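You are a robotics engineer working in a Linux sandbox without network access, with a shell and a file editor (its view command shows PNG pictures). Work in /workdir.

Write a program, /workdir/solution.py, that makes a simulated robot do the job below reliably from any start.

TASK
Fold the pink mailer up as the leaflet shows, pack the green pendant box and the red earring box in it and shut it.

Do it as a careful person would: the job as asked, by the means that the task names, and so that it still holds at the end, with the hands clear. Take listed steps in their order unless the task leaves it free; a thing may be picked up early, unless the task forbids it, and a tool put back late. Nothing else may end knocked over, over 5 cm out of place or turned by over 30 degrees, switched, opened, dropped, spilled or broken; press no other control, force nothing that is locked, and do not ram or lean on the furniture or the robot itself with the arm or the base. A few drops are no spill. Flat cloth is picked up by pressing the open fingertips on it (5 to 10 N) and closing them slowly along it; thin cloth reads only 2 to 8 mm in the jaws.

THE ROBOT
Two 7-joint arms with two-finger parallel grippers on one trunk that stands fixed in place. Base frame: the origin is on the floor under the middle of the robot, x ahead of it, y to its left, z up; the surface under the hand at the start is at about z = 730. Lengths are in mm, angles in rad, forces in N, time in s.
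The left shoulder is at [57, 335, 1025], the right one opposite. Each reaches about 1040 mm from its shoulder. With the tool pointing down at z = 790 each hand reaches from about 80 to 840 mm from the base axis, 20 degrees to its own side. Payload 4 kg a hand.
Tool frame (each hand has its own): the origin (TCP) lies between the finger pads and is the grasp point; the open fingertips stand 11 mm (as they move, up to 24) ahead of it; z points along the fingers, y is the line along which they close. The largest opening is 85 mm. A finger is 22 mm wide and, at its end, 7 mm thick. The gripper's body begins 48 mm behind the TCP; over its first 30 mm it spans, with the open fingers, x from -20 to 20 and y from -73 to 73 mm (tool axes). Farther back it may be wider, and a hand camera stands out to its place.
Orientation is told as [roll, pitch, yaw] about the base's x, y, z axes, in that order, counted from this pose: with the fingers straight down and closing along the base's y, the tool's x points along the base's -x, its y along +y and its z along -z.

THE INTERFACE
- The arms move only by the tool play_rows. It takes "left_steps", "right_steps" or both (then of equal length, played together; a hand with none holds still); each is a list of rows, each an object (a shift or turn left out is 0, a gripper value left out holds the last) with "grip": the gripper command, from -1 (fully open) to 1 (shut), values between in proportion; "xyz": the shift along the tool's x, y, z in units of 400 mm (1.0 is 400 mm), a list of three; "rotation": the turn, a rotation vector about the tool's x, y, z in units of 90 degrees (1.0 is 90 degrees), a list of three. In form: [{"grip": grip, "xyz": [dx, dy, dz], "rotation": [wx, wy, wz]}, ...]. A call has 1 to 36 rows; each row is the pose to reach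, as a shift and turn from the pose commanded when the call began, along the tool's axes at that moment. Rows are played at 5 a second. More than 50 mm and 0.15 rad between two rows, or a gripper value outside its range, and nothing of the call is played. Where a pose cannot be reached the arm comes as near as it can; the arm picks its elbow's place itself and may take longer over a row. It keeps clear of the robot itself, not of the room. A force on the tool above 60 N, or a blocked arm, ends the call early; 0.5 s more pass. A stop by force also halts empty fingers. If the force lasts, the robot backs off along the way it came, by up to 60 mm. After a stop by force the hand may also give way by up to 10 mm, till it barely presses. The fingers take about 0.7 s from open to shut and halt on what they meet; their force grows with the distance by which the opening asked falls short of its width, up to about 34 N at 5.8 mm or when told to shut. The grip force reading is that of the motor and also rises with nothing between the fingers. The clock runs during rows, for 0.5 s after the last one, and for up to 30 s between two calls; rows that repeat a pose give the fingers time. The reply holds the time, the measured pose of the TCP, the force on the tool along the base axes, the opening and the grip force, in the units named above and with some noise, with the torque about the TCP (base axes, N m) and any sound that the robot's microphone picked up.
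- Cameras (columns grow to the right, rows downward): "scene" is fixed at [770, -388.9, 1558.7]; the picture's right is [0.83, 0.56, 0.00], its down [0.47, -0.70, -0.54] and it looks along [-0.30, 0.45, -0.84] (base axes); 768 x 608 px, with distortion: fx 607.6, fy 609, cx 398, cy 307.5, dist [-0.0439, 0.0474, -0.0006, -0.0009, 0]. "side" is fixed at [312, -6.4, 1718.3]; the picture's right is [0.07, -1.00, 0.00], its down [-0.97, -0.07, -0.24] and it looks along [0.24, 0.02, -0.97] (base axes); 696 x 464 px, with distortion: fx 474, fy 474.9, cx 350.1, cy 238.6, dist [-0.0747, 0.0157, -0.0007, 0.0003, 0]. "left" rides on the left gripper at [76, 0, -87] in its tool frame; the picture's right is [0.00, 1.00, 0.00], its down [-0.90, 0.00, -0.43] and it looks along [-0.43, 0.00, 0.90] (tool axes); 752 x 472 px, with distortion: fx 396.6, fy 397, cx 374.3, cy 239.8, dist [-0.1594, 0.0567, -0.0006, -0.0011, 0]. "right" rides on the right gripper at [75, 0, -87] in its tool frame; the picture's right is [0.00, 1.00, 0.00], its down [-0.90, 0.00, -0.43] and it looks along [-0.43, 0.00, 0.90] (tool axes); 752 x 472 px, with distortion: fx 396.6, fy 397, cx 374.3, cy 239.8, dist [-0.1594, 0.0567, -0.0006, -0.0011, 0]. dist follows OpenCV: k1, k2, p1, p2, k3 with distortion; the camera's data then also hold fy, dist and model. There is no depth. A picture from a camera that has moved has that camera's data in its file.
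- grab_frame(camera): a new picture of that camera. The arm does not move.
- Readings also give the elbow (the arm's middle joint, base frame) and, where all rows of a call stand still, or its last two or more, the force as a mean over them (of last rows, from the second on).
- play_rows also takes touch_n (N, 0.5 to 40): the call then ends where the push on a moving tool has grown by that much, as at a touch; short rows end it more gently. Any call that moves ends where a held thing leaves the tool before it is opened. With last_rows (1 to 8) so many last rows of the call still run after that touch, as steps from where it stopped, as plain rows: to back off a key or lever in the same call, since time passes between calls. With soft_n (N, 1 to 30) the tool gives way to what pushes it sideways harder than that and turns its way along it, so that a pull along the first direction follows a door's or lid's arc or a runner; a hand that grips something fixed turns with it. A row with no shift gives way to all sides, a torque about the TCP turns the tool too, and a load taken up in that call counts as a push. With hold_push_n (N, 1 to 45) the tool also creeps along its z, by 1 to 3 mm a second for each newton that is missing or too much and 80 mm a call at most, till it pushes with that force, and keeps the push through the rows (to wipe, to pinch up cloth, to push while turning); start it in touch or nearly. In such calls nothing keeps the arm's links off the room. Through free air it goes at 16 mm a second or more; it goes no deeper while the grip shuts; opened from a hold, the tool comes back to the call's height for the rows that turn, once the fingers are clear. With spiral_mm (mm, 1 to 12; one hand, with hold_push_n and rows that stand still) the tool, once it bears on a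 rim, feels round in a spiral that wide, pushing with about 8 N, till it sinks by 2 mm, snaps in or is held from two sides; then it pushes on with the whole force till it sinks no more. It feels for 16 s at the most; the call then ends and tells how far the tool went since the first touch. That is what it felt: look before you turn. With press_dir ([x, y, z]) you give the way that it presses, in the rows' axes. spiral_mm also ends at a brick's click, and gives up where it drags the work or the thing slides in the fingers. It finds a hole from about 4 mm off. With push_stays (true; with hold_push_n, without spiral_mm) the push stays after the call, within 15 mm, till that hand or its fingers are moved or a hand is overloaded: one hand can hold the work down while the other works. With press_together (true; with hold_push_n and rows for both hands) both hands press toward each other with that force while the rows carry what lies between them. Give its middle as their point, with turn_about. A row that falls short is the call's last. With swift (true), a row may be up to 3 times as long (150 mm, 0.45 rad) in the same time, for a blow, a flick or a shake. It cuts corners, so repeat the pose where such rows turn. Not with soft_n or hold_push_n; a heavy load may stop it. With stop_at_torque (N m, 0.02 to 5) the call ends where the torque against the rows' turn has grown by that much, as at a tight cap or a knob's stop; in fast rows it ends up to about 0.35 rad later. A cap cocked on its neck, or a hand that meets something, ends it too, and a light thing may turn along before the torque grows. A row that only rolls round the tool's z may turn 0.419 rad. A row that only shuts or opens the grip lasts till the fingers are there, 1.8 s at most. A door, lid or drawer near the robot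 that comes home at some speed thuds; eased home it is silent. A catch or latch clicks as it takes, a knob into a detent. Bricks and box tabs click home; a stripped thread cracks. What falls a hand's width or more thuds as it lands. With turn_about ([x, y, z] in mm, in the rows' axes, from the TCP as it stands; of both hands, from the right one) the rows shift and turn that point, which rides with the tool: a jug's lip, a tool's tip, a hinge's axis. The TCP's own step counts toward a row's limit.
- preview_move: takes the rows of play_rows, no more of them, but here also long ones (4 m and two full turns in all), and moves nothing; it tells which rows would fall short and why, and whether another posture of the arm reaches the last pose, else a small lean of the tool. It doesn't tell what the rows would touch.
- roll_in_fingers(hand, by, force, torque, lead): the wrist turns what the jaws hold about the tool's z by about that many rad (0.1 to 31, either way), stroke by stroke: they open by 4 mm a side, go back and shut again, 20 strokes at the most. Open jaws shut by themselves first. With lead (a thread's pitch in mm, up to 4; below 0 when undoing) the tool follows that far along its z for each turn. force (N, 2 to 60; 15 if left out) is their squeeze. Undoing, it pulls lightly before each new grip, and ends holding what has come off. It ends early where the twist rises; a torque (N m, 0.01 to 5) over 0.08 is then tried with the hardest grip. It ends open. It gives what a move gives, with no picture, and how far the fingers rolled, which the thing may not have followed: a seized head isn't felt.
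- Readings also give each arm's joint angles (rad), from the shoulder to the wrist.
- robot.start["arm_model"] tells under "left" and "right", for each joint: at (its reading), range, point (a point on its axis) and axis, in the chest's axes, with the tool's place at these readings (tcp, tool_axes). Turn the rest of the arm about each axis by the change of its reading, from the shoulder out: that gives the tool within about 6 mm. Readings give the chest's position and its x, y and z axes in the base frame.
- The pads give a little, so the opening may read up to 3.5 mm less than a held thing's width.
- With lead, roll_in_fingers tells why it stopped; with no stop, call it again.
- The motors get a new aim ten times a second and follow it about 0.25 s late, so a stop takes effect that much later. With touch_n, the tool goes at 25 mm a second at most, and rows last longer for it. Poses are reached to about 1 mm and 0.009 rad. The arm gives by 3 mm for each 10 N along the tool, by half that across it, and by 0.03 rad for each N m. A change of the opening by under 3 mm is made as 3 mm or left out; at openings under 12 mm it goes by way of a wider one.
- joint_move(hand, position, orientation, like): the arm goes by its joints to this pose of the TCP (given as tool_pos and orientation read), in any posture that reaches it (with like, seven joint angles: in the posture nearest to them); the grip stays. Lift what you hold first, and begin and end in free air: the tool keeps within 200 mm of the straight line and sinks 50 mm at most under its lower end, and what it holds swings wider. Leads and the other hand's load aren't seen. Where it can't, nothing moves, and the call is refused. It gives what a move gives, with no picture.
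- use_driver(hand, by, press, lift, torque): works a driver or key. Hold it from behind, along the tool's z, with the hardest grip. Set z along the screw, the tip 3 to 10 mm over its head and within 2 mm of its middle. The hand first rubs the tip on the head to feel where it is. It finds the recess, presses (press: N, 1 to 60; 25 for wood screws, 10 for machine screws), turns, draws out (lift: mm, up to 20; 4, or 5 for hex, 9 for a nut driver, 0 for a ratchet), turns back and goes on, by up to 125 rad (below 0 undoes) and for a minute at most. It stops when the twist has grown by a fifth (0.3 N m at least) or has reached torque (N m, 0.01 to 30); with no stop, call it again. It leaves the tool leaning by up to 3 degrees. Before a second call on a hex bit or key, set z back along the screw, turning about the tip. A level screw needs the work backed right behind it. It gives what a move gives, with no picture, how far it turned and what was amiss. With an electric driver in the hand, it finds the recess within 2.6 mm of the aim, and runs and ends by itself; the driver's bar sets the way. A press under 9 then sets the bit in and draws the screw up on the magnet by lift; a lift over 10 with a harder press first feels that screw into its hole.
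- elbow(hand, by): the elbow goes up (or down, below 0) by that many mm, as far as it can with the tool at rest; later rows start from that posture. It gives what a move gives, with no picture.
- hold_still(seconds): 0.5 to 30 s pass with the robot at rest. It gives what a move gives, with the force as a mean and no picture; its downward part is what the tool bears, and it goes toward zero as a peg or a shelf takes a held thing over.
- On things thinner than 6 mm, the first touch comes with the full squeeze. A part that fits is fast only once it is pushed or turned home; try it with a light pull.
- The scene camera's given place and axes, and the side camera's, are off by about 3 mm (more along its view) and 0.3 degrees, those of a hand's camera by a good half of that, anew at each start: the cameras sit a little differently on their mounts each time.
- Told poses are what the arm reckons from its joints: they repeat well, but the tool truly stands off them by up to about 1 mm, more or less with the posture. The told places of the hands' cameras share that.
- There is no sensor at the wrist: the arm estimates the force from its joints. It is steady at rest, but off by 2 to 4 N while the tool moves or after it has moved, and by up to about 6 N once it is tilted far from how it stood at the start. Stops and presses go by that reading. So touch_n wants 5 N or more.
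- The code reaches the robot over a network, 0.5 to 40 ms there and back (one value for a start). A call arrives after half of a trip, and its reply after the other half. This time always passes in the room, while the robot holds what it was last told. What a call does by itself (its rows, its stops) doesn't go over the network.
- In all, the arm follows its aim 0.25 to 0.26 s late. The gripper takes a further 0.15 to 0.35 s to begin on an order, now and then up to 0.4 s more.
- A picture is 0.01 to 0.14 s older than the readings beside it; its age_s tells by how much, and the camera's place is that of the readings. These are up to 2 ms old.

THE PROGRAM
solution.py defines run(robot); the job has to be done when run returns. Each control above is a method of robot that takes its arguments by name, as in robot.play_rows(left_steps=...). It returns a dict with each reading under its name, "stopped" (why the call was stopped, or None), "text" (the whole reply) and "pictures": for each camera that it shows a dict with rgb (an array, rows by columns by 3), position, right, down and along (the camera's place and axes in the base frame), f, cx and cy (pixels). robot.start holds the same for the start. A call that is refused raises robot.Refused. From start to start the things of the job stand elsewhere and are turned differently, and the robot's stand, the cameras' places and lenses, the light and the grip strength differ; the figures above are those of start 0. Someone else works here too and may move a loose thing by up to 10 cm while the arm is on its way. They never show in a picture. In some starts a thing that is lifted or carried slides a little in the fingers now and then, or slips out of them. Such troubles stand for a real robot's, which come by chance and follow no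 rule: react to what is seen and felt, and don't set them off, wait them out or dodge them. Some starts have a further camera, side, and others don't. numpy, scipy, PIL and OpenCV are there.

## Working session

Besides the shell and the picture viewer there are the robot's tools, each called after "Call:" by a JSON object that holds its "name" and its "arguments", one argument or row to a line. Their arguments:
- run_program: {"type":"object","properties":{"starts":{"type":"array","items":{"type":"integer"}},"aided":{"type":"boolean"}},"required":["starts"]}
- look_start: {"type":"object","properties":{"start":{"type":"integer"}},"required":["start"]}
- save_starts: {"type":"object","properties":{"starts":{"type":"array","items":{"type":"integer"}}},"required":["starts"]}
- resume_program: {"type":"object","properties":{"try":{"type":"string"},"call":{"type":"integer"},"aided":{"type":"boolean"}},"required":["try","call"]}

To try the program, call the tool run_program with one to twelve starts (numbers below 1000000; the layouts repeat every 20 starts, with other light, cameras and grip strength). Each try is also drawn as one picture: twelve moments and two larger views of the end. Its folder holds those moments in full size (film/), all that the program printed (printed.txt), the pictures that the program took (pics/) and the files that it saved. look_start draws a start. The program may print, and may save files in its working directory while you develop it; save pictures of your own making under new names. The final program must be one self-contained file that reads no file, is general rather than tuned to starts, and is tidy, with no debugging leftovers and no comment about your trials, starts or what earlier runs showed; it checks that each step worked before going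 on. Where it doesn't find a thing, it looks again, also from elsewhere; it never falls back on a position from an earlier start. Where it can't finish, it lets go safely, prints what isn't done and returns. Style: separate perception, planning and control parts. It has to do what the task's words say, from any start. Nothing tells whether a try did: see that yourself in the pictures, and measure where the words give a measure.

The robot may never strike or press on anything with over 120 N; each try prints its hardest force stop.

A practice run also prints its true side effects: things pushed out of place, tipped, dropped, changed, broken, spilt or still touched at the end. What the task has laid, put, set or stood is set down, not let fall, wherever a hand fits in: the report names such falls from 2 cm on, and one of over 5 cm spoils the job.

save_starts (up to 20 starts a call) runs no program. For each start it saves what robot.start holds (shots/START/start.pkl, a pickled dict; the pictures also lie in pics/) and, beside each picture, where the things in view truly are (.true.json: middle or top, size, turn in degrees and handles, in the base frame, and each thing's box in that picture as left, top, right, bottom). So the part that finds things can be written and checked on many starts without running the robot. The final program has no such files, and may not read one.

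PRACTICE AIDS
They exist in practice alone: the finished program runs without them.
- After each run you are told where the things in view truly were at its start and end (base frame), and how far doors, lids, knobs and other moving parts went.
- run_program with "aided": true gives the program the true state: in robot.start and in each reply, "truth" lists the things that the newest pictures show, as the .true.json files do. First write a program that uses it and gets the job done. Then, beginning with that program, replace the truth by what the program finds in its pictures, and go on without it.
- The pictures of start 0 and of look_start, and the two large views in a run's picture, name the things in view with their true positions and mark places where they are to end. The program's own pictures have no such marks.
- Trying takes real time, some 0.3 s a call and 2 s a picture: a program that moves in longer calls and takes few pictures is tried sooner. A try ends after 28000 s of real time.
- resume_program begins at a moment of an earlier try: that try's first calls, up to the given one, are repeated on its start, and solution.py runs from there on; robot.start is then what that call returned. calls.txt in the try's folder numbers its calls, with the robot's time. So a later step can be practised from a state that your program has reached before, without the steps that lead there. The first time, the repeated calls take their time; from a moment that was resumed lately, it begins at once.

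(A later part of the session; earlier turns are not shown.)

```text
truly, parts that move: pink mailer left outer wall turns from 90 (shut) to 0 (open) degrees: -0 at the start, -0.1 to 90.4 on the way, 89.6 at the end; pink mailer left wall top turns from 90 (shut) to 0 (open) degrees: 0 at the start, -5.5 to 94 on the way, 92.4 at the end; pink mailer left back ear turns from 90 (shut) to 0 (open) degrees: 0 at the start, -27.8 to 144.2 on the way, 89.5 at the end; pink mailer left front ear turns from 90 (shut) to 0 (open) degrees: -0 at the start, -37.9 to 156.9 on the way, 89.5 at the end; pink mailer left inner wall turns from 90 (shut) to 0 (open) degrees: 0 at the start, 0 to 110.4 on the way, 87 at the end; pink mailer back wall turns from 90 (shut) to 0 (open) degrees: -0 at the start, -0 to 148.3 on the way, 91.1 at the end; pink mailer front wall turns from 90 (shut) to 0 (open) degrees: 0 at the start, 0 to 151.2 on the way, 89.3 at the end; pink mailer left lid wing turns from 90 (shut) to 0 (open) degrees: 0 at the start, 0 to 158.4 on the way, 92.3 at the end
The mailer is folded, packed and shut.

start 223: the program ran to its end; ended at 743 s after 388 calls; force stops 0; side effects: none; picture: runs/062_start223/film.png
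truly, at the start (base frame, mm): pink mailer middle [339.0, 101.0, 731.0], turned -75.0 degrees; green pendant box middle [572.0, -133.0, 740.0], turned -82.0 degrees; pink mailer inside top [342.0, 102.0, 733.0], turned -75.0 degrees; red earring box middle [485.0, -147.0, 741.0], turned -80.0 degrees; pink mailer lid middle [504.0, 146.0, 731.0], turned to -0.0 degrees (shut 90.0, open 0.0); pink mailer left lid wing middle [479.0, 239.0, 731.0], turned to 0.0 degrees (shut 90.0, open 0.0); pink mailer tuck flap middle [582.0, 167.0, 731.0], turned to -0.0 degrees (shut 90.0, open 0.0); folded teal t-shirt middle [415.0, -302.0, 760.0], turned -89.0 degrees; pink mailer back wall middle [422.0, 124.0, 731.0], turned to -0.0 degrees (shut 90.0, open 0.0); pink mailer left back ear middle [394.0, 224.0, 731.0], turned to 0.0 degrees (shut 90.0, open 0.0); folded teal t-shirt middle [423.0, -298.0, 740.0], turned -91.0 degrees; pink mailer right lid wing middle [529.0, 53.0, 731.0], turned to 0.0 degrees (shut 90.0, open 0.0); pink mailer right back ear middle [448.0, 23.0, 731.0], turned to 0.0 degrees (shut 90.0, open 0.0); pink mailer right inner wall middle [387.0, -79.0, 731.0], turned to 0.0 degrees (shut 90.0, open 0.0); pink mailer left outer wall middle [308.0, 213.0, 731.0], turned to -0.0 degrees (shut 90.0, open 0.0); pink mailer right wall top middle [378.0, -45.0, 731.0], turned to 0.0 degrees (shut 90.0, open 0.0)
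truly, at the end (base frame, mm): pink mailer middle [410.0, 68.0, 731.0], turned -90.0 degrees; green pendant box middle [412.0, 101.0, 743.0], turned -91.0 degrees; pink mailer inside top [414.0, 68.0, 733.0], turned -90.0 degrees; red earring box middle [413.0, 30.0, 744.0], turned -90.0 degrees; pink mailer right wall top middle [409.0, -12.0, 796.0], turned to 92.8 degrees (shut 90.0, open 0.0); pink mailer left wall top middle [410.0, 148.0, 796.0], turned to 92.9 degrees (shut 90.0, open 0.0); pink mailer right outer wall middle [409.0, -16.0, 764.0], turned to 89.6 degrees (shut 90.0, open 0.0); pink mailer right front ear middle [379.0, -12.0, 763.0], turned to 89.5 degrees (shut 90.0, open 0.0); pink mailer right inner wall middle [409.0, -8.0, 764.0], turned to 86.5 degrees (shut 90.0, open 0.0); pink mailer right lid wing middle [411.0, -3.0, 770.0], turned to 92.9 degrees (shut 90.0, open 0.0); pink mailer right back ear middle [439.0, -12.0, 762.0], turned to 89.5 degrees (shut 90.0, open 0.0); pink mailer left front ear middle [380.0, 148.0, 763.0], turned to 89.5 degrees (shut 90.0, open 0.0); pink mailer left outer wall middle [410.0, 152.0, 764.0], turned to 89.6 degrees (shut 90.0, open 0.0); pink mailer left inner wall middle [410.0, 144.0, 764.0], turned to 86.5 degrees (shut 90.0, open 0.0); pink mailer left lid wing middle [412.0, 140.0, 770.0], turned to 90.6 degrees (shut 90.0, open 0.0); folded teal t-shirt middle [415.0, -302.0, 760.0], turned -89.0 degrees
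truly, parts that move: pink mailer lid turns from 90 (shut) to 0 (open) degrees: -0 at the start, -5.2 to 91.4 on the way, 91.4 at the end; pink mailer left lid wing turns from 90 (shut) to 0 (open) degrees: 0 at the start, 0 to 155.6 on the way, 90.6 at the end; pink mailer tuck flap turns from 90 (shut) to 0 (open) degrees: -0 at the start, -0 to 127.2 on the way, 88.2 at the end; pink mailer back wall turns from 90 (shut) to 0 (open) degrees: -0 at the start, -0 to 147.7 on the way, 91.2 at the end; pink mailer left back ear turns from 90 (shut) to 0 (open) degrees: 0 at the start, -27 to 151.4 on the way, 89.5 at the end; pink mailer right lid wing turns from 90 (shut) to 0 (open) degrees: 0 at the start, -0.2 to 159.4 on the way, 92.9 at the end; pink mailer right back ear turns from 90 (shut) to 0 (open) degrees: 0 at the start, -27 to 152.9 on the way, 89.5 at the end; pink mailer right inner wall turns from 90 (shut) to 0 (open) degrees: 0 at the start, 0 to 108.6 on the way, 86.5 at the end
The mailer is folded, packed and shut.
```

```bash
cd /workdir; ls runs | tail -15; ls runs/062_start216; ls runs/062_start216/pics | tail -20; cat runs/062_start216/printed.txt; wc -l solution.py
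```

```text
061_start89
061_start90
061_start91
062_start212
062_start213
062_start214
062_start215
062_start216
062_start217
062_start218
062_start219
062_start220
062_start221
062_start222
062_start223
calls.txt
film
film.png
pics
printed.txt
solution.py
364_scene.json
364_scene.png
365_side.json
365_side.png
367_left.json
367_left.png
368_right.json
368_right.png
369_scene.json
369_scene.png
370_side.json
370_side.png
372_left.json
372_left.png
373_right.json
373_right.png
374_scene.json
374_scene.png
375_side.json
375_side.png
While raising the right side: a pose is out of reach.
Stopped: the green pendant box is not to be seen. Not done: packing the green pendant box, packing the red earring box, folding the flap and the left wing, folding the right wing, shutting the lid.
1689 solution.py
```

```bash
cd /workdir/dev; cat e_steps.py
```

```text
# ---------------------------------------------------------------- the job

TABLE_MIDDLE = vec(-40, 520, 0)
OTHER_VIEWS = (vec(60, 560, 0), vec(-140, 440, 0), vec(180, 500, 0), vec(-140, 560, 0), vec(0, 400, 0))
NEAREST_VIEW, NEAREST_EDGE, MOST_PACKING_LEAN = 380.0, 228.0, 20.0
GOES, ROUNDS = 3, 9

# Folds as (least, usual, most).
RAISED, STANDING, SQUARE, TUCKING = (45, 58, 100), (76, 88, 100), (72, 88, 104), (55, 74, 92)
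AJAR, ROLLED, SHUT, TUCKED = (22, 40, 80), (74, 90, 91), (85, 91, 92), (55, 88, 92)
BENT, TURNED_IN, SPLAYED = (-90, 14, 120), (-90, 87, 120), (-90, -14, 10)


class Station:
    """Keeps track of where things are, and takes the hands to them and back to where they can look."""

    def __init__(self, hands, eyes):
        self.hands, self.eyes = hands, eyes
        self.mailer, self.boxes, self.sighted, self.held = state_at(TABLE_MIDDLE), {}, set(), None
        self.clutter = self.flat_place = self.folding_place = None
        self.seated, self.clicks_before = set(), {}

    @property
    def place(self):
        return place_of(self.mailer)

    @property
    def locked(self):
        """The folds that the seated sides fix."""
        folds = {"outer wall": 89.6, "strip": 93.0, "inner wall": 86.5, "front ear": 89.5, "back ear": 89.5}
        locked = {f"{side} {name}": fold for side in self.seated for name, fold in folds.items()}
        return {**locked, "front wall": 89.5, "back wall": 89.5} if len(self.seated) == 2 else locked

    def at(self, hand, pose, place=None):
        """A pose of the hands' ways as that hand's pose in the bench frame."""
        return placed(hand, pose.mirrored(SIGN[hand]), self.place if place is None else place)

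    def follow(self, hand, poses, **options):
        self.hands.move(hand, *[self.at(hand, pose) for pose in poses], **options)

    def views(self, centre, pose=lookout(), stagger=0.0):
        """Takes both hands up to their lookouts over that point; gives their pictures. With the left one
        nearer to the robot by some stagger, no wall is seen edge-on by both."""
        ways = {}
        for hand in SIGN:
            y = max(centre[1], NEAREST_VIEW) - stagger * (hand == LEFT)
            start, goal = self.hands.aim[hand], self.at(hand, pose, (centre[0], y, 0))
            ways[hand] = [start.at_height(max(start.tip[2], OVER_WALLS)), goal.but(twist=start.twist, opening=start.opening),
                          goal.but(twist=start.twist), goal]
        self.hands.move_both(ways)
        self.hands.settle()
        return self.eyes.take(*SIGN)

    def survey(self):
        """Finds the blank and the boxes and picks the places to work at."""
        pictures = self.eyes.first_pictures()
        self.turn_to({hand: pose.but(twist=-180 * SIGN[hand]) for hand, pose in self.hands.aim.items()})
        for elsewhere in OTHER_VIEWS:
            guess = self.eyes.search_mailer(state_at(TABLE_MIDDLE), pictures, 380, 180)
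            views = [view for pose in (lookout(-180), lookout()) for view in self.views(place_of(guess) + vec(0, 30, 0), pose)]
            blank = self.eyes.calibrate(guess, views)
            if blank is not None:
                break
            pictures = self.views(elsewhere) + self.eyes.take(*self.eyes.fixed)
        else:
            raise Trouble("the mailer is not to be seen")
        self.mailer = blank
        for box in (GREEN_BOX, RED_BOX):
            self.locate(box, pictures + views)
        self.clutter = self.eyes.clutter(views, blank, self.boxes.values())
        self.flat_place, self.folding_place = work_places(self.clutter)

    def sight(self, box, pictures, centre, reach=130):
        """Notes the box's place if the pictures show it near the centre; tells whether they do."""
        place = self.eyes.find_box(box, pictures, centre, reach)
        if place is not None:
            self.boxes[box] = place
            self.sighted.add(box)
        return place is not None

    def locate(self, box, pictures):
        """Searches the whole table for a box, in these pictures and then from elsewhere."""
        for elsewhere in OTHER_VIEWS:
            if self.sight(box, pictures, TABLE_MIDDLE + vec(90, 40, 0), 380):
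                return
            pictures = self.views(elsewhere) + self.eyes.take(*self.eyes.fixed)
        raise Trouble(f"the {box.name} is not to be seen")

    def look(self, hinges):
        """Finds the mailer's place, the folds of these hinges (each with its greatest one), and the boxes anew."""
        for shift in ((0, 0), (0, -35), (50, 20), (-50, 20)):
            try:
                pictures = self.views(self.place[:2] + shift, low_lookout() if "lid" in hinges else lookout(), stagger=70)
            except Mishap as mishap:
                self.recover("looking", mishap)
                continue
            mailer = self.eyes.follow_mailer(self.mailer, pictures, hinges, self.locked)
            if mailer is not None:
                break
        else:
            raise Trouble("the mailer is not to be seen")
        self.mailer = mailer
        for box, place in self.boxes.items():
            self.sight(box, pictures, place)

    def confirm(self):
        if self.eyes.has_moved(self.mailer, self.eyes.take(*SIGN)):
            raise Mishap("the mailer is not where it was")

    def turn_to(self, goals):
        """Turns hands where they are and takes them to these poses in the bench frame."""
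        ways = {}
        for hand, goal in goals.items():
            ready = self.hands.aim[hand].but(opening=goal.opening)
            ways[hand] = [ready, ready.but(twist=goal.twist), goal]
        self.hands.move_both(ways)

    def waiting_pose(self, hand):
        x = max((place[0] for place in (self.place, self.flat_place, self.folding_place)), key=lambda x: x * SIGN[hand])
        return self.at(hand, aside(), (x, self.folding_place[1], 0))

    def approach(self, goals):
        """Takes the hands from their lookouts to these poses, or aside, and checks that the mailer has stayed."""
        self.turn_to({hand: self.at(hand, goals[hand]) if hand in goals else self.waiting_pose(hand) for hand in SIGN})
        self.confirm()

    def hold_down(self, hand, way, force):
        self.follow(hand, way[:-1] + [way[-1].shifted(z=2)], pace=20)
        self.hands.press(hand, force)
        self.confirm()

    def withdraw(self):
        """Frees both hands from wherever they are, so that they can go straight up to their lookouts."""
        for hand in SIGN:
            try:
                self.hands.back_out(hand)
                pose = self.hands.aim[hand]
                if pose.tip[1] > self.place[1] + 30 and SIGN[hand] * (pose.tip[0] - self.place[0]) < 200:
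                    out = pose.but(tip=(self.place[0] + 200 * SIGN[hand], *pose.tip[1:]))
                    self.hands.move(hand, out, out.at_height(250), pace=20)
            except Mishap as mishap:
                print(f"While withdrawing the {hand} hand: {mishap}.")

    def recover(self, doing, mishap):
        print(f"While {doing}: {mishap}.")
        if self.held:
            self.let_go()
        self.withdraw()

    def let_go(self):
        """The carried box is to be looked for where the right hand is."""
        self.boxes[self.held] = vec(*self.hands.aim[RIGHT].tip[:2], self.hands.aim[RIGHT].twist)
        self.sighted.discard(self.held)
        self.held = None


class Folder(Station):
    """The steps that fold the mailer. Each is told how many goes at it have failed before."""

    def lift_edge(self, hand, first, second, direction):
        """Takes up the edge of a panel that lies flat; the direction is the one toward its hinge."""
        self.follow(hand, [second[0].at_height(20), second[0]], pace=20)
        toward_hinge = spin(self.mailer["yaw"]) @ (direction * (SIGN[hand], 1, 1))
        self.hands.push_along(hand, [self.at(hand, pose) for pose in first], toward_hinge, 11)
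        self.follow(hand, [second[0].at_height(30), second[0]], pace=15)
        self.follow(hand, second[1:], pace=4)

    def push_round(self, hand, way, seconds=5):
        """Takes a panel along to the end of the way, lets its crease set and eases it back."""
        self.follow(hand, way, pace=10, firm=True)
        self.hands.wait(seconds)
        self.follow(hand, way[-2:-7:-1], pace=15)

    def room_in_front(self):
        """How much farther from the robot the flat blank lies than a hand needs to take up its front edge."""
        return min(self.at(hand, front_lifting_ways(0)[1][0]).tip[1] for hand in SIGN) - NEAREST_EDGE

    def drag_away(self):
        """Drags the flat blank away from the robot. It follows the fingers about half of the way."""
        self.approach({RIGHT: blank_hold().at_height(60)})
        self.hold_down(RIGHT, [blank_hold()], 20)
        self.hands.drag(RIGHT, 0, min(2 * (12 - self.room_in_front()), 110))
        self.hands.ease(RIGHT)

    def raise_front_wall(self, failed):
        def poses(option):
            hand, side_lean = option
            ways = front_lifting_ways(side_lean)
            return [(hand, self.at(hand, pose)) for way in ways for pose in way] + [(OTHER[hand], self.at(OTHER[hand], blank_hold()))]

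        hands = (RIGHT, LEFT) if self.mailer["yaw"] > 12 else (LEFT, RIGHT)
        hand, side_lean = easiest([(hand, lean) for lean in (0, 12, 22) for hand in hands], poses)
        first, second, fold = front_lifting_ways(side_lean)
        self.approach({hand: second[0].at_height(60), OTHER[hand]: blank_hold().at_height(60)})
        self.hold_down(OTHER[hand], [blank_hold()], 42)
        self.lift_edge(hand, first, second, vec(0, 1, 0))
        self.follow(hand, fold, pace=8)
        self.hands.wait(2 + 3 * failed)
        self.follow(hand, fold[-2::-1] + [fold[0].shifted(y=-15)], pace=15)
        self.hands.ease(OTHER[hand])

    def pinch_front_wall(self, hand, pinch, other_goals=()):
        wide = pinch.but(opening=60, squeeze=False).shifted(y=-8, z=4)
        self.approach({hand: wide.backed(75), **dict(other_goals)})
        self.follow(hand, [wide] + [pinch.but(opening=30, squeeze=False)] * 2 + [pinch] * 5, pace=20)
        if self.hands.opening(hand) < 1:
            raise Mishap("the fingers missed the front wall")
        self.mailer["front wall"] = 90 + pinch.lean[1]
        self.confirm()

    def release_front_wall(self, hand, pinch):
        free = pinch.but(opening=60, squeeze=False).shifted(y=-6, z=4)
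        self.follow(hand, [pinch] + [free] * 4 + [free.backed(60)], pace=20)

    def choose_pinch(self, other_poses=lambda hand, swing: []):
        """The hand, its swing and its pose for sliding the mailer, such that these poses are reached too."""
        def poses(option):
            hand, swing = option
            return [(hand, self.at(hand, front_pinch(0, wall, swing), place))
                    for place in (self.place, self.folding_place)] + other_poses(hand, swing)

        wall = np.clip(self.mailer["front wall"], 78, 90)
        hand, swing = easiest([(hand, swing) for swing in (0, 15, 30) for hand in SIGN], poses)
        return hand, swing, front_pinch(0, wall, swing)

    def slide(self, hand, pinch, goal):
        way = [self.at(hand, pinch.shifted(z=4), place) for place in np.linspace(self.place, goal, 7)]
        self.hands.move(hand, *way, self.at(hand, pinch, goal), pace=12, turning=3)
        self.mailer.update(zip(PLACE, goal))

    def slide_back(self):
        hand, _, pinch = self.choose_pinch()
        self.pinch_front_wall(hand, pinch)
        self.slide(hand, pinch, self.folding_place)
        self.release_front_wall(hand, pinch)

    def raise_back_wall(self, failed):
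        """Tips the floor over by the front wall while the other hand keeps the lid on the table."""
        def poses(hand, swing):
            way = [front_pinch(0, 78, swing)] + tipping_ways(swing)[0]
            return [(hand, self.at(hand, pose, self.flat_place)) for pose in way] + [(OTHER[hand], self.at(OTHER[hand], hold, self.flat_place))]

        hold = lid_hold()
        hand, swing, pinch = self.choose_pinch(poses)
        holder, (over, back, down) = OTHER[hand], tipping_ways(swing)
        self.pinch_front_wall(hand, pinch)
        self.slide(hand, pinch, self.flat_place)
        self.turn_to({holder: self.at(holder, hold.at_height(OVER_WALLS))})
        self.hold_down(holder, [hold], 20)
        self.follow(hand, over, pace=12)
        self.hands.wait(5 + 3 * failed)
        self.follow(hand, back, pace=14)
        self.hands.ease(holder)
        self.follow(holder, [hold.shifted(x=20, z=25), hold.shifted(x=150, z=50)], pace=25)
        self.follow(hand, down, pace=14)
        self.slide(hand, down[-1], self.folding_place)
        self.release_front_wall(hand, front_pinch(0, 72, swing))
        self.hands.move(holder, self.hands.aim[holder].at_height(220))

    def overbend_walls(self, failed):
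        """Folds the front and the back wall so far that they stay nearly upright."""
        def poses(side_lean):
            return [(LEFT, self.at(LEFT, pose)) for way in ways_to_walls(side_lean, self.mailer["back wall"]) for pose in way]

        side_lean, last = easiest((12, 17, 22), poses), OVERBEND + 3 * failed
        to_front, to_lid, to_back, away = ways_to_walls(side_lean, self.mailer["back wall"])
        self.approach({LEFT: to_front[0], RIGHT: side_hold().at_height(60)})
        self.hold_down(RIGHT, [side_hold()], 42)
        if self.mailer["front wall"] < STANDING[0]:
            way = overbending_way(1, side_lean, last)
            self.follow(LEFT, to_front[1:], pace=20)
            self.push_round(LEFT, way, 7)
            self.follow(LEFT, [way[1].at_height(OVER_WALLS)], pace=25)
        if self.mailer["back wall"] < STANDING[0]:
            self.follow(LEFT, to_lid, pace=40)
            self.follow(LEFT, to_back, pace=12)
            self.push_round(LEFT, overbending_way(-1, side_lean, last), 7)
            self.follow(LEFT, away, pace=25)
        self.hands.ease(RIGHT)
        self.mailer.update({ear: SPLAYED[1] for ear in MAILER.panels if ear.endswith("ear")})

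    def fold_ears(self, hand, failed):
        beside = ear_way(1, 150)[0].but(tip=(150, -30, 26))
        self.approach({hand: beside.at_height(OVER_WALLS), OTHER[hand]: floor_hold_way()[0]})
        self.hold_down(OTHER[hand], floor_hold_way(), 36)
        for way_in, ear in ((1, "front ear"), (-1, "back ear")):
            if self.mailer[f"{hand} {ear}"] < SQUARE[0]:
                way = ear_way(way_in, 156 + 4 * failed)
                self.follow(hand, [beside, way[0].shifted(x=52, y=18 * -way_in, z=12)], pace=25)
                self.push_round(hand, way)
                self.follow(hand, [way[-6].shifted(x=45, z=12)], pace=16)
        if self.mailer[f"{OTHER[hand]} back ear"] > SQUARE[0]:
            way = squaring_way()
            self.follow(hand, way[:2], pace=25)
            self.follow(hand, way[2:] * 4, pace=5)
            self.follow(hand, way[1::-1], pace=20)
        self.follow(hand, [beside], pace=30)
< truncated lines 300-322 >
...     self.hands.wait(5 + 2 * failed)
        self.follow(hand, [strip_clamp(30, -25, push=2), strip_clamp(42, -20), strip_clamp(50, -16)], pace=7)
        self.follow(hand, [strip_clamp(50, -16, 60, 8), strip_clamp(50, -8, 60, 70), over_side()], pace=15)
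        self.hands.ease(OTHER[hand])

    def roll_side(self, hand, failed):
        """Rolls a side over the ears and seats its tabs in the floor's slots."""
        way, rolled = rolling_way(), self.mailer[f"{hand} outer wall"] > ROLLED[0]
        if rolled:
            way = [way[5].at_height(OVER_WALLS)] + way[5:]
        else:
            self.seated.discard(hand)
            self.clicks_before[hand] = self.hands.clicks
        clicks = self.clicks_before.setdefault(hand, self.hands.clicks)
        self.pinch_front_wall(OTHER[hand], wall_hold(), {hand: way[0] if rolled else over_side()})
        self.follow(hand, way[:1], pace=20)
        self.follow(hand, way[1:], pace=8)
        self.follow(hand, [side_squeeze(opening) for opening in (24, 18, 12, 9.4, 9.4)])
        self.follow(hand, [side_squeeze(9.4, -10)] * 3, pace=3, firm=True)
        eased = side_squeeze(9.4, 7)
        loose = eased.but(opening=30, squeeze=False)
        self.follow(hand, [eased, loose], pace=8)
        self.follow(hand, [loose.at_height(85)], pace=25)
        self.mailer[f"{hand} strip"] = 75
        if rolled or self.hands.clicks > clicks:
            self.press_home(hand)
        if self.hands.clicks > clicks:
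            self.seated.add(hand)
        self.release_front_wall(OTHER[hand], wall_hold())

    def press_home(self, hand):
        """Presses on a rolled side's top, and once more and harder if it was still giving way."""
        self.follow(hand, [strip_press(85), strip_press(74)], pace=25)
        for height in (54, 49):
            heard = self.hands.clicks
            self.follow(hand, [strip_press(height)] * 3, pace=4, firm=True)
            solid = self.hands.clicks == heard and self.hands.force(hand)[2] > 16
            self.follow(hand, [strip_press(74)], pace=14)
            if solid:
                return

    def fold_flap_and_left_wing(self, failed):
        """The left hand folds them while the right one clamps the lid."""
        flap, wing, ready = flap_way(132 + 3 * failed), wing_way(3, 160 + 4 * failed), lid_clamp(50).backed(100)
        self.approach({RIGHT: ready.shifted(x=80), LEFT: flap[0].shifted(x=90, z=45)})
        self.follow(RIGHT, [ready, lid_clamp(50), lid_clamp(20), lid_clamp(), lid_clamp()], pace=20)
        if self.hands.opening(RIGHT) < 1:
            raise Mishap("the fingers missed the lid")
        if self.mailer["flap"] < TUCKING[0]:
            self.follow(LEFT, [flap[0].shifted(z=45), flap[0]], pace=30)
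            self.push_round(LEFT, flap)
            self.follow(LEFT, [flap[4].shifted(z=25), flap[4].shifted(x=150, z=25)], pace=30)
        if self.mailer["left wing"] < SQUARE[0]:
            self.follow(LEFT, [wing[0].shifted(x=60, z=100), wing[0].shifted(x=50, z=40), wing[0]], pace=30)
            self.push_round(LEFT, wing)
            self.follow(LEFT, [wing[4].shifted(x=40)], pace=20)
        self.follow(RIGHT, [lid_clamp(30), lid_clamp(50).backed(20), ready, ready.shifted(x=60)], pace=20)

    def fold_right_wing(self, failed):
        """The right hand folds it while the left one bears on a packed box."""
        wing, hold = wing_way(7, 160 + 4 * failed), load_hold_way()
        self.approach({LEFT: hold[0].shifted(x=30, z=30), RIGHT: wing[0].shifted(x=100, y=15, z=60)})
        self.hold_down(LEFT, hold, 38)
        self.follow(RIGHT, [wing[0].shifted(x=60, y=15, z=20), wing[0]], pace=25)
        self.push_round(RIGHT, wing)
        self.follow(RIGHT, [wing[4].shifted(x=40)], pace=20)
        self.hands.ease(LEFT)
        self.follow(LEFT, hold[-2::-1], pace=25)

    def shut_lid(self, failed):
        """The right hand tucks the flap in and presses the lid home; the left one backs the mailer."""
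        lid = np.clip(UPRIGHT - self.mailer["lid"], 45, UPRIGHT)
        top, stop, (lower, tuck, press) = lid_straddle(lid, 70), backstop(), shutting_ways(lid)
        self.approach({RIGHT: top.shifted(z=50), LEFT: stop.shifted(x=170, y=25, z=90)})
        self.follow(RIGHT, [top.shifted(z=8)], pace=20)
        self.follow(RIGHT, lower, pace=8)
        self.follow(LEFT, [stop.shifted(x=150, y=25, z=50), stop.shifted(y=25, z=10), stop], pace=25)
        for pose in tuck + press:
            self.follow(RIGHT, [pose], pace=5, firm=True)
        self.hands.wait(5 + 2 * failed)
        self.follow(RIGHT, [press[-1].shifted(z=60)], pace=12)
        self.follow(LEFT, [stop.shifted(y=25, z=10), stop.shifted(x=100, y=25, z=100)], pace=25)


class Packer(Folder):
    """The steps in which the right hand moves a box."""

    def rooms(self):
        return rooms_needed(self.mailer, self.flat_place, self.folding_place)

    def corridor(self, pose, height):
        """The pose shifted into the free lane to the right of the mailer."""
        return pose.but(tip=(max(pose.tip[0], self.place[0] + 235), pose.tip[1], height))

    def others(self, box):
        return [place for other, place in self.boxes.items() if other is not box]

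    def grips(self, box):
        """The grip on a box in its own frame, and the same in the bench frame, shut and open. The fingers
        square up a box that is turned further than the wrist can follow."""
        place = (*self.boxes[box][:2], min(grip_turn(box, self.boxes[box], self.clutter, self.others(box)), 20))
        lean = easiest((5, 15, 25, 35), lambda lean: [(RIGHT, placed(RIGHT, box_grip(box, lean), place).backed(50))])
        held = placed(RIGHT, box_grip(box, lean), place)
        return box_grip(box, lean), held, held.but(opening=box.width + 20, squeeze=False)

    def box_lookout(self, box):
        return self.grips(box)[2].but(lean=(0, -25)).backed(130)

    def has_stayed(self, box):
        """Finds a box anew with the right hand's camera; tells whether it is where it was."""
        expected = self.boxes[box]
        if not self.sight(box, self.eyes.take(RIGHT), expected):
            self.withdraw()
            self.locate(box, self.views(self.place) + self.eyes.take(*self.eyes.fixed))
            raise Mishap(f"the {box.name} is not where it was")
        if self.is_packed(box):
            raise Mishap(f"the {box.name} lies in the mailer already")
        return np.linalg.norm((self.boxes[box] - expected)[:2]) < 8

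    def pull_out(self, box):
        """Draws a box that leaves the fingers no room toward a free place, by a fingertip on its top."""
        place, top = self.boxes[box], box_drag(box, self.boxes[box])
        shift = 45 * unit((parking_place(self.clutter, self.rooms(), place, self.others(box)) - place)[:2])
        self.hands.move(RIGHT, top.backed(90), top, pace=20)
        self.hands.press(RIGHT, 12)
        self.hands.drag(RIGHT, *shift)
        self.hands.ease(RIGHT)
        self.boxes[box] = place + vec(*shift, 0)
        self.hands.move(RIGHT, self.hands.aim[RIGHT].backed(90), self.box_lookout(box))

    def reach_round(self, box):
        """Lowers the open fingers round a box, with a last look from just over it."""
        touched = False
        for _ in range(6):
            self.hands.move(RIGHT, self.box_lookout(box))
            if self.has_stayed(box) and touched:
                self.pull_out(box)
                self.has_stayed(box)
            wide = self.grips(box)[2]
            self.hands.move(RIGHT, wide.backed(100))
            touched = self.hands.touches(RIGHT, wide.backed(28))
            if not touched and self.has_stayed(box):
                wide = self.grips(box)[2]
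                touched = self.hands.touches(RIGHT, wide.backed(24), wide)
                if not touched:
                    return
            self.hands.move(RIGHT, self.hands.aim[RIGHT].backed(60))
        raise Mishap(f"the fingers find no room round the {box.name}")

    def pick(self, box):
        """Takes a box from where it is seen to stand and lifts it; gives the grip in the box's frame."""
        self.turn_to({LEFT: self.waiting_pose(LEFT), RIGHT: self.at(RIGHT, aside(), (*self.place[:2], 0))})
        self.hands.move(RIGHT, self.corridor(self.box_lookout(box), 150))
        self.reach_round(box)
        grip, held, _ = self.grips(box)
        self.hands.move(RIGHT, held, held)
        if abs(self.hands.opening(RIGHT) - box.width) > 6:
            raise Mishap(f"the fingers missed the {box.name}")
        self.held = box
        self.hands.move(RIGHT, held.at_height(CARRYING_HEIGHT), pace=20, carrying=True)
        return grip

    def set_down(self, box, pose):
        self.hands.move(RIGHT, pose.backed(14), pace=15, carrying=True)
        self.hands.move(RIGHT, pose.backed(-3), touch_n=5, carrying=True)
        self.let_go()
        free = self.hands.aim[RIGHT].but(opening=box.width + 5, squeeze=False)
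        self.hands.move(RIGHT, free, free, free.backed(30), free.backed(85), pace=15)

    def park(self, box, grip=None):
        """Puts a box where it is out of the way and within easy reach."""
        grip = grip or self.pick(box)
        put = placed(RIGHT, grip, parking_place(self.clutter, self.rooms(), self.boxes[box], self.others(box)))
        self.hands.move(RIGHT, put.at_height(CARRYING_HEIGHT), pace=25, carrying=True)
        self.set_down(box, put)
        self.hands.move(RIGHT, self.corridor(self.hands.aim[RIGHT], 180), self.at(RIGHT, aside(), (*self.place[:2], 0)))

    def pack(self, box, failed):
        """Puts a box on the side of the mailer's floor that is free."""
        side = 1 if any(x < 0 for x, _ in self.load().values()) else -1
        grip = self.pick(box)
        if np.linalg.norm(grip.lean) > MOST_PACKING_LEAN:
            self.park(box, grip)
            grip = self.pick(box)
        beside, *way, berth = packing_way(grip, side)
        self.hands.move(RIGHT, self.corridor(self.hands.aim[RIGHT], CARRYING_HEIGHT), self.at(RIGHT, beside), pace=30, carrying=True)
        self.confirm()
        self.follow(RIGHT, way, pace=25, carrying=True)
        self.set_down(box, self.at(RIGHT, berth))

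    def make_room(self, box):
        """Pushes a box that has come to lie in the middle of the floor to a side."""
        x, y = self.load()[box]
        way = nudging_way(x, y)
        self.approach({RIGHT: way[0].shifted(x=150, y=-20, z=20)})
        self.follow(RIGHT, way, pace=12)
        self.boxes[box] = self.boxes[box] + spin(self.mailer["yaw"]) @ vec(np.copysign(BERTH, x) - x, 0, 0)

    def is_packed(self, box):
        return len(self.seated) == 2 and box in self.sighted and within([(self.place, ((-56, 56, -36, 36),))], *self.boxes[box][:2])

    def load(self):
        """Where the packed boxes lie, as (x, y) in the mailer's frame."""
        back = spin(-self.mailer["yaw"])
        return {box: (back @ (place - self.place))[:2] for box, place in self.boxes.items() if self.is_packed(box)}


Step = namedtuple("Step", "name action folds check", defaults=[lambda: True])


class Job(Packer):
    """Goes through the leaflet's steps, and looks after each whether it has worked."""

    def __init__(self, hands, eyes):
        super().__init__(hands, eyes)
        self.steps = [Step("raising the front wall", self.raise_front_wall, {"front wall": RAISED}),
                      Step("raising the back wall", self.raise_back_wall, {"back wall": RAISED, "front wall": RAISED}),
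                      Step("setting both walls upright", self.overbend_walls, {"back wall": STANDING, "front wall": STANDING})]
        for side in (RIGHT, LEFT):
            self.steps.append(Step(f"folding the {side} ears in", partial(self.fold_ears, side),
                                   {f"{side} front ear": SQUARE, f"{side} back ear": SQUARE}))
        for side in (LEFT, RIGHT):
            outer, inner = f"{side} outer wall", f"{side} inner wall"
            self.steps += [Step(f"raising the {side} side", partial(self.crease_side, side), {outer: AJAR, inner: BENT}),
                           Step(f"rolling the {side} side into its slots", partial(self.roll_side, side),
                                {outer: ROLLED, inner: TURNED_IN}, partial(self.seated.__contains__, side))]
        for box in (GREEN_BOX, RED_BOX):
            self.steps.append(Step(f"packing the {box.name}", partial(self.pack, box), {}, partial(self.is_packed, box)))
        self.steps += [Step("folding the flap and the left wing", self.fold_flap_and_left_wing, {"left wing": SQUARE, "flap": TUCKING}),
                       Step("folding the right wing", self.fold_right_wing, {"right wing": SQUARE}),
                       Step("shutting the lid", self.shut_lid, {"lid": SHUT, "flap": TUCKED})]

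    def do(self):
        self.survey()
        while self.steps:
            self.perform(self.steps[0])
            del self.steps[0]

    def hindrance(self):
        """What has to be put right before the next step, as a function that does so, or None."""
        if len(self.seated) < 2:
            for box, place in self.boxes.items():
                if within(self.rooms(), *place[:2], np.hypot(box.width, box.length) / 2 + 4):
                    return partial(self.park, box)
        if self.mailer["front wall"] < RAISED[0] and self.mailer["back wall"] < RAISED[0] and self.room_in_front() < 0:
            return self.drag_away
        for box, (x, _) in self.load().items():
            if abs(x) < 24 and len(self.load()) == 1:
                return partial(self.make_room, box)
        astray = np.abs(self.place - self.folding_place) > (12, 15, 5)
        if astray.any() and self.mailer["back wall"] > RAISED[0] and self.mailer["lid"] < 20:
            return self.slide_back
        return None

    def perform(self, step):
        failed = 0
        for _ in range(ROUNDS):
            chore = self.hindrance()
            try:
                for hand in SIGN:
                    self.hands.unwind(hand)
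                if chore:
                    chore()
                else:
                    step.action(failed)
                    self.mailer.update({hinge: usual for hinge, (_, usual, _) in step.folds.items()})
                    failed += 1
            except Mishap as mishap:
                self.recover(step.name, mishap)
            self.look({} if chore else {hinge: most for hinge, (_, _, most) in step.folds.items()})
            if step.check() and all(self.mailer[hinge] >= least for hinge, (least, _, _) in step.folds.items()):
                return
            if failed == GOES:
                break
        raise Trouble(f"{step.name} did not work")


def run(robot):
    job = Job(Hands(robot), Eyes(robot))
    try:
        job.do()
    except (Trouble, Mishap) as trouble:
        job.withdraw()
        print(f"Stopped: {trouble}. Not done: {', '.join(step.name for step in job.steps)}.")
    else:
        print("The mailer is folded, packed and shut.")
```

View /workdir/runs/062_start216/film.png

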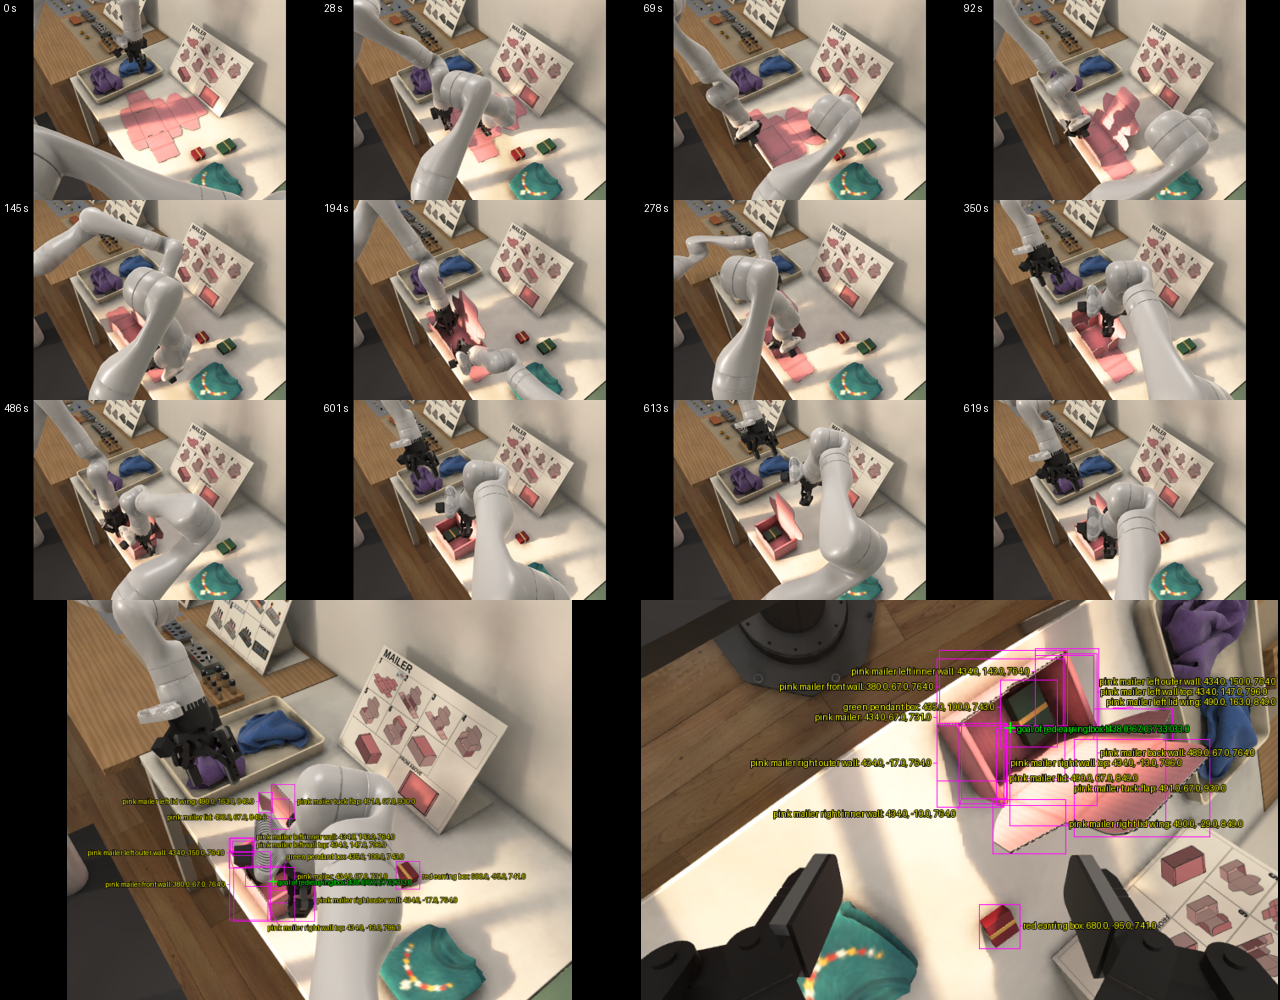

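```bash
cd /workdir; tail -110 runs/062_start216/calls.txt | cut -c1-110; cat dev/ana.py
```

```text
226 473.9 s grab_frame
227 477.3 s play_rows
228 477.3 s grab_frame
229 477.3 s grab_frame
230 478.8 s play_rows
231 484.3 s play_rows
232 485.8 s play_rows
233 488.1 s play_rows
234 494.2 s play_rows
235 495.4 s play_rows
236 496.1 s play_rows
237 498.3 s play_rows
238 503.6 s play_rows
239 503.6 s grab_frame
240 503.6 s grab_frame
241 508.7 s play_rows
242 508.7 s grab_frame
243 508.7 s grab_frame
244 512.2 s play_rows
245 512.2 s grab_frame
246 512.2 s grab_frame
247 513.7 s play_rows
248 519.2 s play_rows
249 520.7 s play_rows
250 523.0 s play_rows
251 524.9 s play_rows
252 526.3 s play_rows
253 527.2 s play_rows
254 529.1 s play_rows
255 530.1 s play_rows
256 532.3 s play_rows
257 538.0 s play_rows
258 538.1 s grab_frame
259 538.1 s grab_frame
260 539.7 s play_rows
261 543.8 s joint_move
262 544.9 s play_rows
263 547.6 s play_rows
264 547.6 s grab_frame
265 547.6 s grab_frame
266 551.0 s play_rows
267 551.0 s grab_frame
268 551.1 s grab_frame
269 553.3 s play_rows
270 555.4 s play_rows
271 558.3 s play_rows
272 558.3 s grab_frame
273 558.3 s grab_frame
274 560.2 s play_rows
275 562.7 s play_rows
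276 563.6 s play_rows
277 563.6 s grab_frame
278 565.0 s play_rows
279 568.4 s play_rows
280 568.4 s grab_frame
281 570.1 s play_rows
282 571.7 s play_rows
283 572.8 s play_rows
284 575.7 s play_rows
285 575.8 s grab_frame
286 575.8 s grab_frame
287 578.8 s play_rows
288 580.5 s play_rows
289 581.9 s play_rows
290 584.0 s play_rows
291 586.5 s play_rows
292 586.5 s grab_frame
293 586.6 s grab_frame
294 588.7 s play_rows
295 591.0 s play_rows
296 593.5 s play_rows
297 593.5 s grab_frame
298 594.3 s play_rows
299 595.4 s play_rows
300 596.3 s play_rows
301 598.2 s play_rows
302 601.5 s play_rows
303 601.5 s grab_frame
304 601.5 s grab_frame
305 601.6 s grab_frame
306 601.6 s grab_frame
307 604.0 s play_rows
308 604.0 s grab_frame
309 604.0 s grab_frame
310 604.1 s grab_frame
311 604.1 s grab_frame
312 606.6 s play_rows
313 606.6 s grab_frame
314 606.6 s grab_frame
315 606.7 s grab_frame
316 606.7 s grab_frame
317 609.5 s play_rows
318 609.6 s grab_frame
319 609.6 s grab_frame
320 609.6 s grab_frame
321 609.7 s grab_frame
322 612.7 s play_rows
323 612.7 s grab_frame
324 612.7 s grab_frame
325 612.8 s grab_frame
326 612.8 s grab_frame
327 615.0 s play_rows
328 615.0 s grab_frame
329 615.1 s grab_frame
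330 615.1 s grab_frame
331 615.2 s grab_frame
332 615.9 s play_rows
333 617.0 s play_rows
334 617.7 s play_rows
335 618.8 s play_rows
import sys,glob,json,pickle,time,cv2,numpy as np
G={}; exec(compile(''.join(open(f'/workdir/dev/{f}.py').read() for f in ('a_head','p_see','p_eyes','b_pose','c_plan')),'see','exec'),G); globals().update(G)
import functools
@functools.lru_cache(None)
def files(run): return sorted((f for f in glob.glob(f'/workdir/runs/{run}/pics/*.png') if '/000_' not in f),key=lambda f:int(f.split('/')[-1].split('_')[0]))
def path(run,no,cam=None): return f'/workdir/runs/{run}/pics/000_{cam}.png' if no==0 else files(run)[no-1]
def data(run,no,cam=None):
    f=path(run,no,cam); d=json.load(open(f[:-4]+'.json')); d['rgb']=cv2.imread(f)[...,::-1]; return d
def pic(run,no,cam): return Picture(cam,data(run,no,cam))
def records(run,kind=None): return [r for r in pickle.load(open(f'/workdir/runs/{run}/records.pkl','rb')) if kind in (None,r['kind'])]
def offs(r): o=defaultdict(lambda:np.zeros(9)); o.update({k:np.r_[v,np.zeros(9-len(v))] for k,v in r['offsets'].items()}); return o
def st(d): return defaultdict(float,d)
def overlay(run,no,cam,fit=None,crop=None,label=''):
    rgb=data(run,no,cam)['rgb']; im=cv2.resize(np.ascontiguousarray(rgb[...,::-1]),None,fx=2,fy=2,interpolation=cv2.INTER_CUBIC)
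    if fit:
        f=Fit(fit.shape,fit.state,[pic(run,no,cam)],fit.offsets); e=f.edges(2)[0]; fr=f.shape.frames(f.state)
        for p,s in zip(e.picture.pixels(carried(fr,e.owner,e.flat),f.offsets),e.strength): cv2.circle(im,tuple(np.round(p*2+.5).astype(int)),3,(0,200,0) if s>.5 else (255,0,0),-1)
    if crop: x0,y0,x1,y1=[2*c for c in crop]; im=im[y0:y1,x0:x1]
    im=cv2.resize(im,(752,472),interpolation=cv2.INTER_AREA); cv2.putText(im,f'{run} {no} {label}',(5,20),0,.6,(0,0,255),2); return im
def mont(ims,cols=2,scale=1):
    ims=list(ims)
    while len(ims)%cols: ims.append(ims[0]*0)
    im=np.vstack([np.hstack(ims[i:i+cols]) for i in range(0,len(ims),cols)]); cv2.imwrite('/workdir/view/z.png',cv2.resize(im,None,fx=scale,fy=scale,interpolation=cv2.INTER_AREA)); print('written')
```

```bash
cd /workdir/dev; cat p_eyes.py
```

```text
SIGHTED = 0.55
CELL = 6.0
MAP_X, MAP_Y = np.meshgrid(np.arange(-620, 520, CELL), np.arange(140, 920, CELL))


class Eyes:
    """Takes pictures and finds the mailer, the boxes and the free table in them."""

    def __init__(self, robot):
        self.robot = robot
        self.fixed = [camera for camera in robot.start["pictures"] if camera not in SIGN]
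        self.offsets = defaultdict(lambda: np.zeros(len(USUAL_OFFSETS)))

    def first_pictures(self):
        return [Picture(camera, data) for camera, data in self.robot.start["pictures"].items()]

    def take(self, *cameras):
        return [Picture(camera, self.robot.grab_frame(camera=camera)["pictures"][camera]) for camera in cameras]

    def search_mailer(self, state, pictures, reach, turning):
        """The state moved to where the pictures show most of the mailer's colour."""
        fit, points = Fit(MAILER, state, pictures, self.offsets), MAILER.skin(state_at((0, 0, 0), state), 20)
        yaws = state["yaw"] + np.arange(-turning, turning, 5)
        fit.search(points, np.full(len(points), 1 / len(points)), place_of(state), reach, yaws, 7)
        return fit.state

    def calibrate(self, blank, pictures):
        """Learns the hand cameras' offsets from pairs of their views of the flat blank; gives its state, or
        None if a pair doesn't show it there."""
        fit = Fit(MAILER, blank, pictures, self.offsets).refine().refine(cameras=list(SIGN), widths=(12, 9, 7, 4, 3))
        if min(Fit(MAILER, fit.state, pair, fit.offsets).support(4) for pair in zip(pictures[::2], pictures[1::2])) < SIGHTED:
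            return None
        self.offsets = fit.offsets
        return fit.state

    def follow_mailer(self, state, pictures, hinges, locked):
        """The mailer's state, starting from the expected one. These hinges may have any fold up to the one
        given for each, and the locked ones have just the one given. None if the mailer isn't seen."""
        freedom = {name: 15 if name in hinges else 4 for name in list(MAILER.panels)[1:] if name in hinges or name not in locked}

        def settled(first):
            fit = Fit(MAILER, first, pictures, self.offsets).refine({name: min(5, size) for name, size in freedom.items()})
            for hinge, most in hinges.items():
                fit.scan(hinge, np.arange(most, -34, -4))
            fit.refine(freedom, widths=(6, 4, 3))
            fit.state.update({hinge: min(fit.state[hinge], most) for hinge, most in hinges.items()})
            return fit

        expected = state_at(place_of(state), {**state, **locked})
        fit = settled(expected)
        for guess in (expected, fit.state):
            if fit.support() < 0.82:
                fit = max(fit, settled(self.search_mailer(guess, pictures, 150, 45)), key=Fit.support)
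        return fit.state if fit.support() > SIGHTED else None

    def has_moved(self, state, pictures):
        """Whether close views, which may show little of the mailer, speak against this state."""
        fit = Fit(MAILER, state, pictures, self.offsets)
        if len(fit.strengths()) < 25:
            return False
        before = fit.support()
        after = fit.refine({name: 3 for name in list(MAILER.panels)[1:]}, widths=(24, 12, 6, 4)).support()
        shifted = (np.abs(place_of(fit.state) - place_of(state)) > (6, 6, 3.5)).any()
        return max(before, after) < 0.45 or shifted and after > before

    def find_box(self, box, pictures, centre, reach):
        """The box's place, or None. Only the hands' pictures tell it exactly. At the centre, where it is
        expected, the box may be half hidden."""
        fit = Fit(box, box.state((0, 0, 0)), pictures, self.offsets)
        likeness = fit.search(*box.probes(), centre, reach, range(-90, 90, 10), 4)
        rough, fit.pictures = place_of(fit.state), [picture for picture in pictures if picture.camera in SIGN]
        distance = min(np.linalg.norm(picture.eye[:2] - rough[:2]) / 2 + picture.eye[2] for picture in fit.pictures)
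        fit.refine(widths=(int(4500 / distance), int(2200 / distance), 7, 5))
        if likeness * fit.support(4) > (0.15 if np.linalg.norm((place_of(fit.state) - centre)[:2]) < 18 else 0.3):
            return place_of(fit.state)
        return rough if likeness > 0.55 and len(fit.pictures) < len(pictures) else None

    def clutter(self, pictures, blank, boxes):
        """A map of the bench: 1 where most pictures show something else than bare table, the blank or a
        box, a little where none shows anything."""
        points = np.dstack([MAP_X, MAP_Y, 0 * MAP_X])
        seen = np.array([picture.read("not table", picture.pixels(points, self.offsets)) for picture in pictures])
        views = np.isfinite(seen).sum(axis=0)
        clutter = np.where(views, np.nansum(seen, axis=0) > 0.55 * views, 0.1)
        covered = MAILER.panel_at((points - vec(blank["x"], blank["y"], 0)) @ spin(blank["yaw"])) >= 0
        for x, y, _ in boxes:
            covered |= np.hypot(MAP_X - x, MAP_Y - y) < 50
        clutter = np.where(ndimage.binary_dilation(covered, iterations=2), 0, clutter)
        return ndimage.grey_closing(ndimage.grey_opening(clutter, 3), 7)
```

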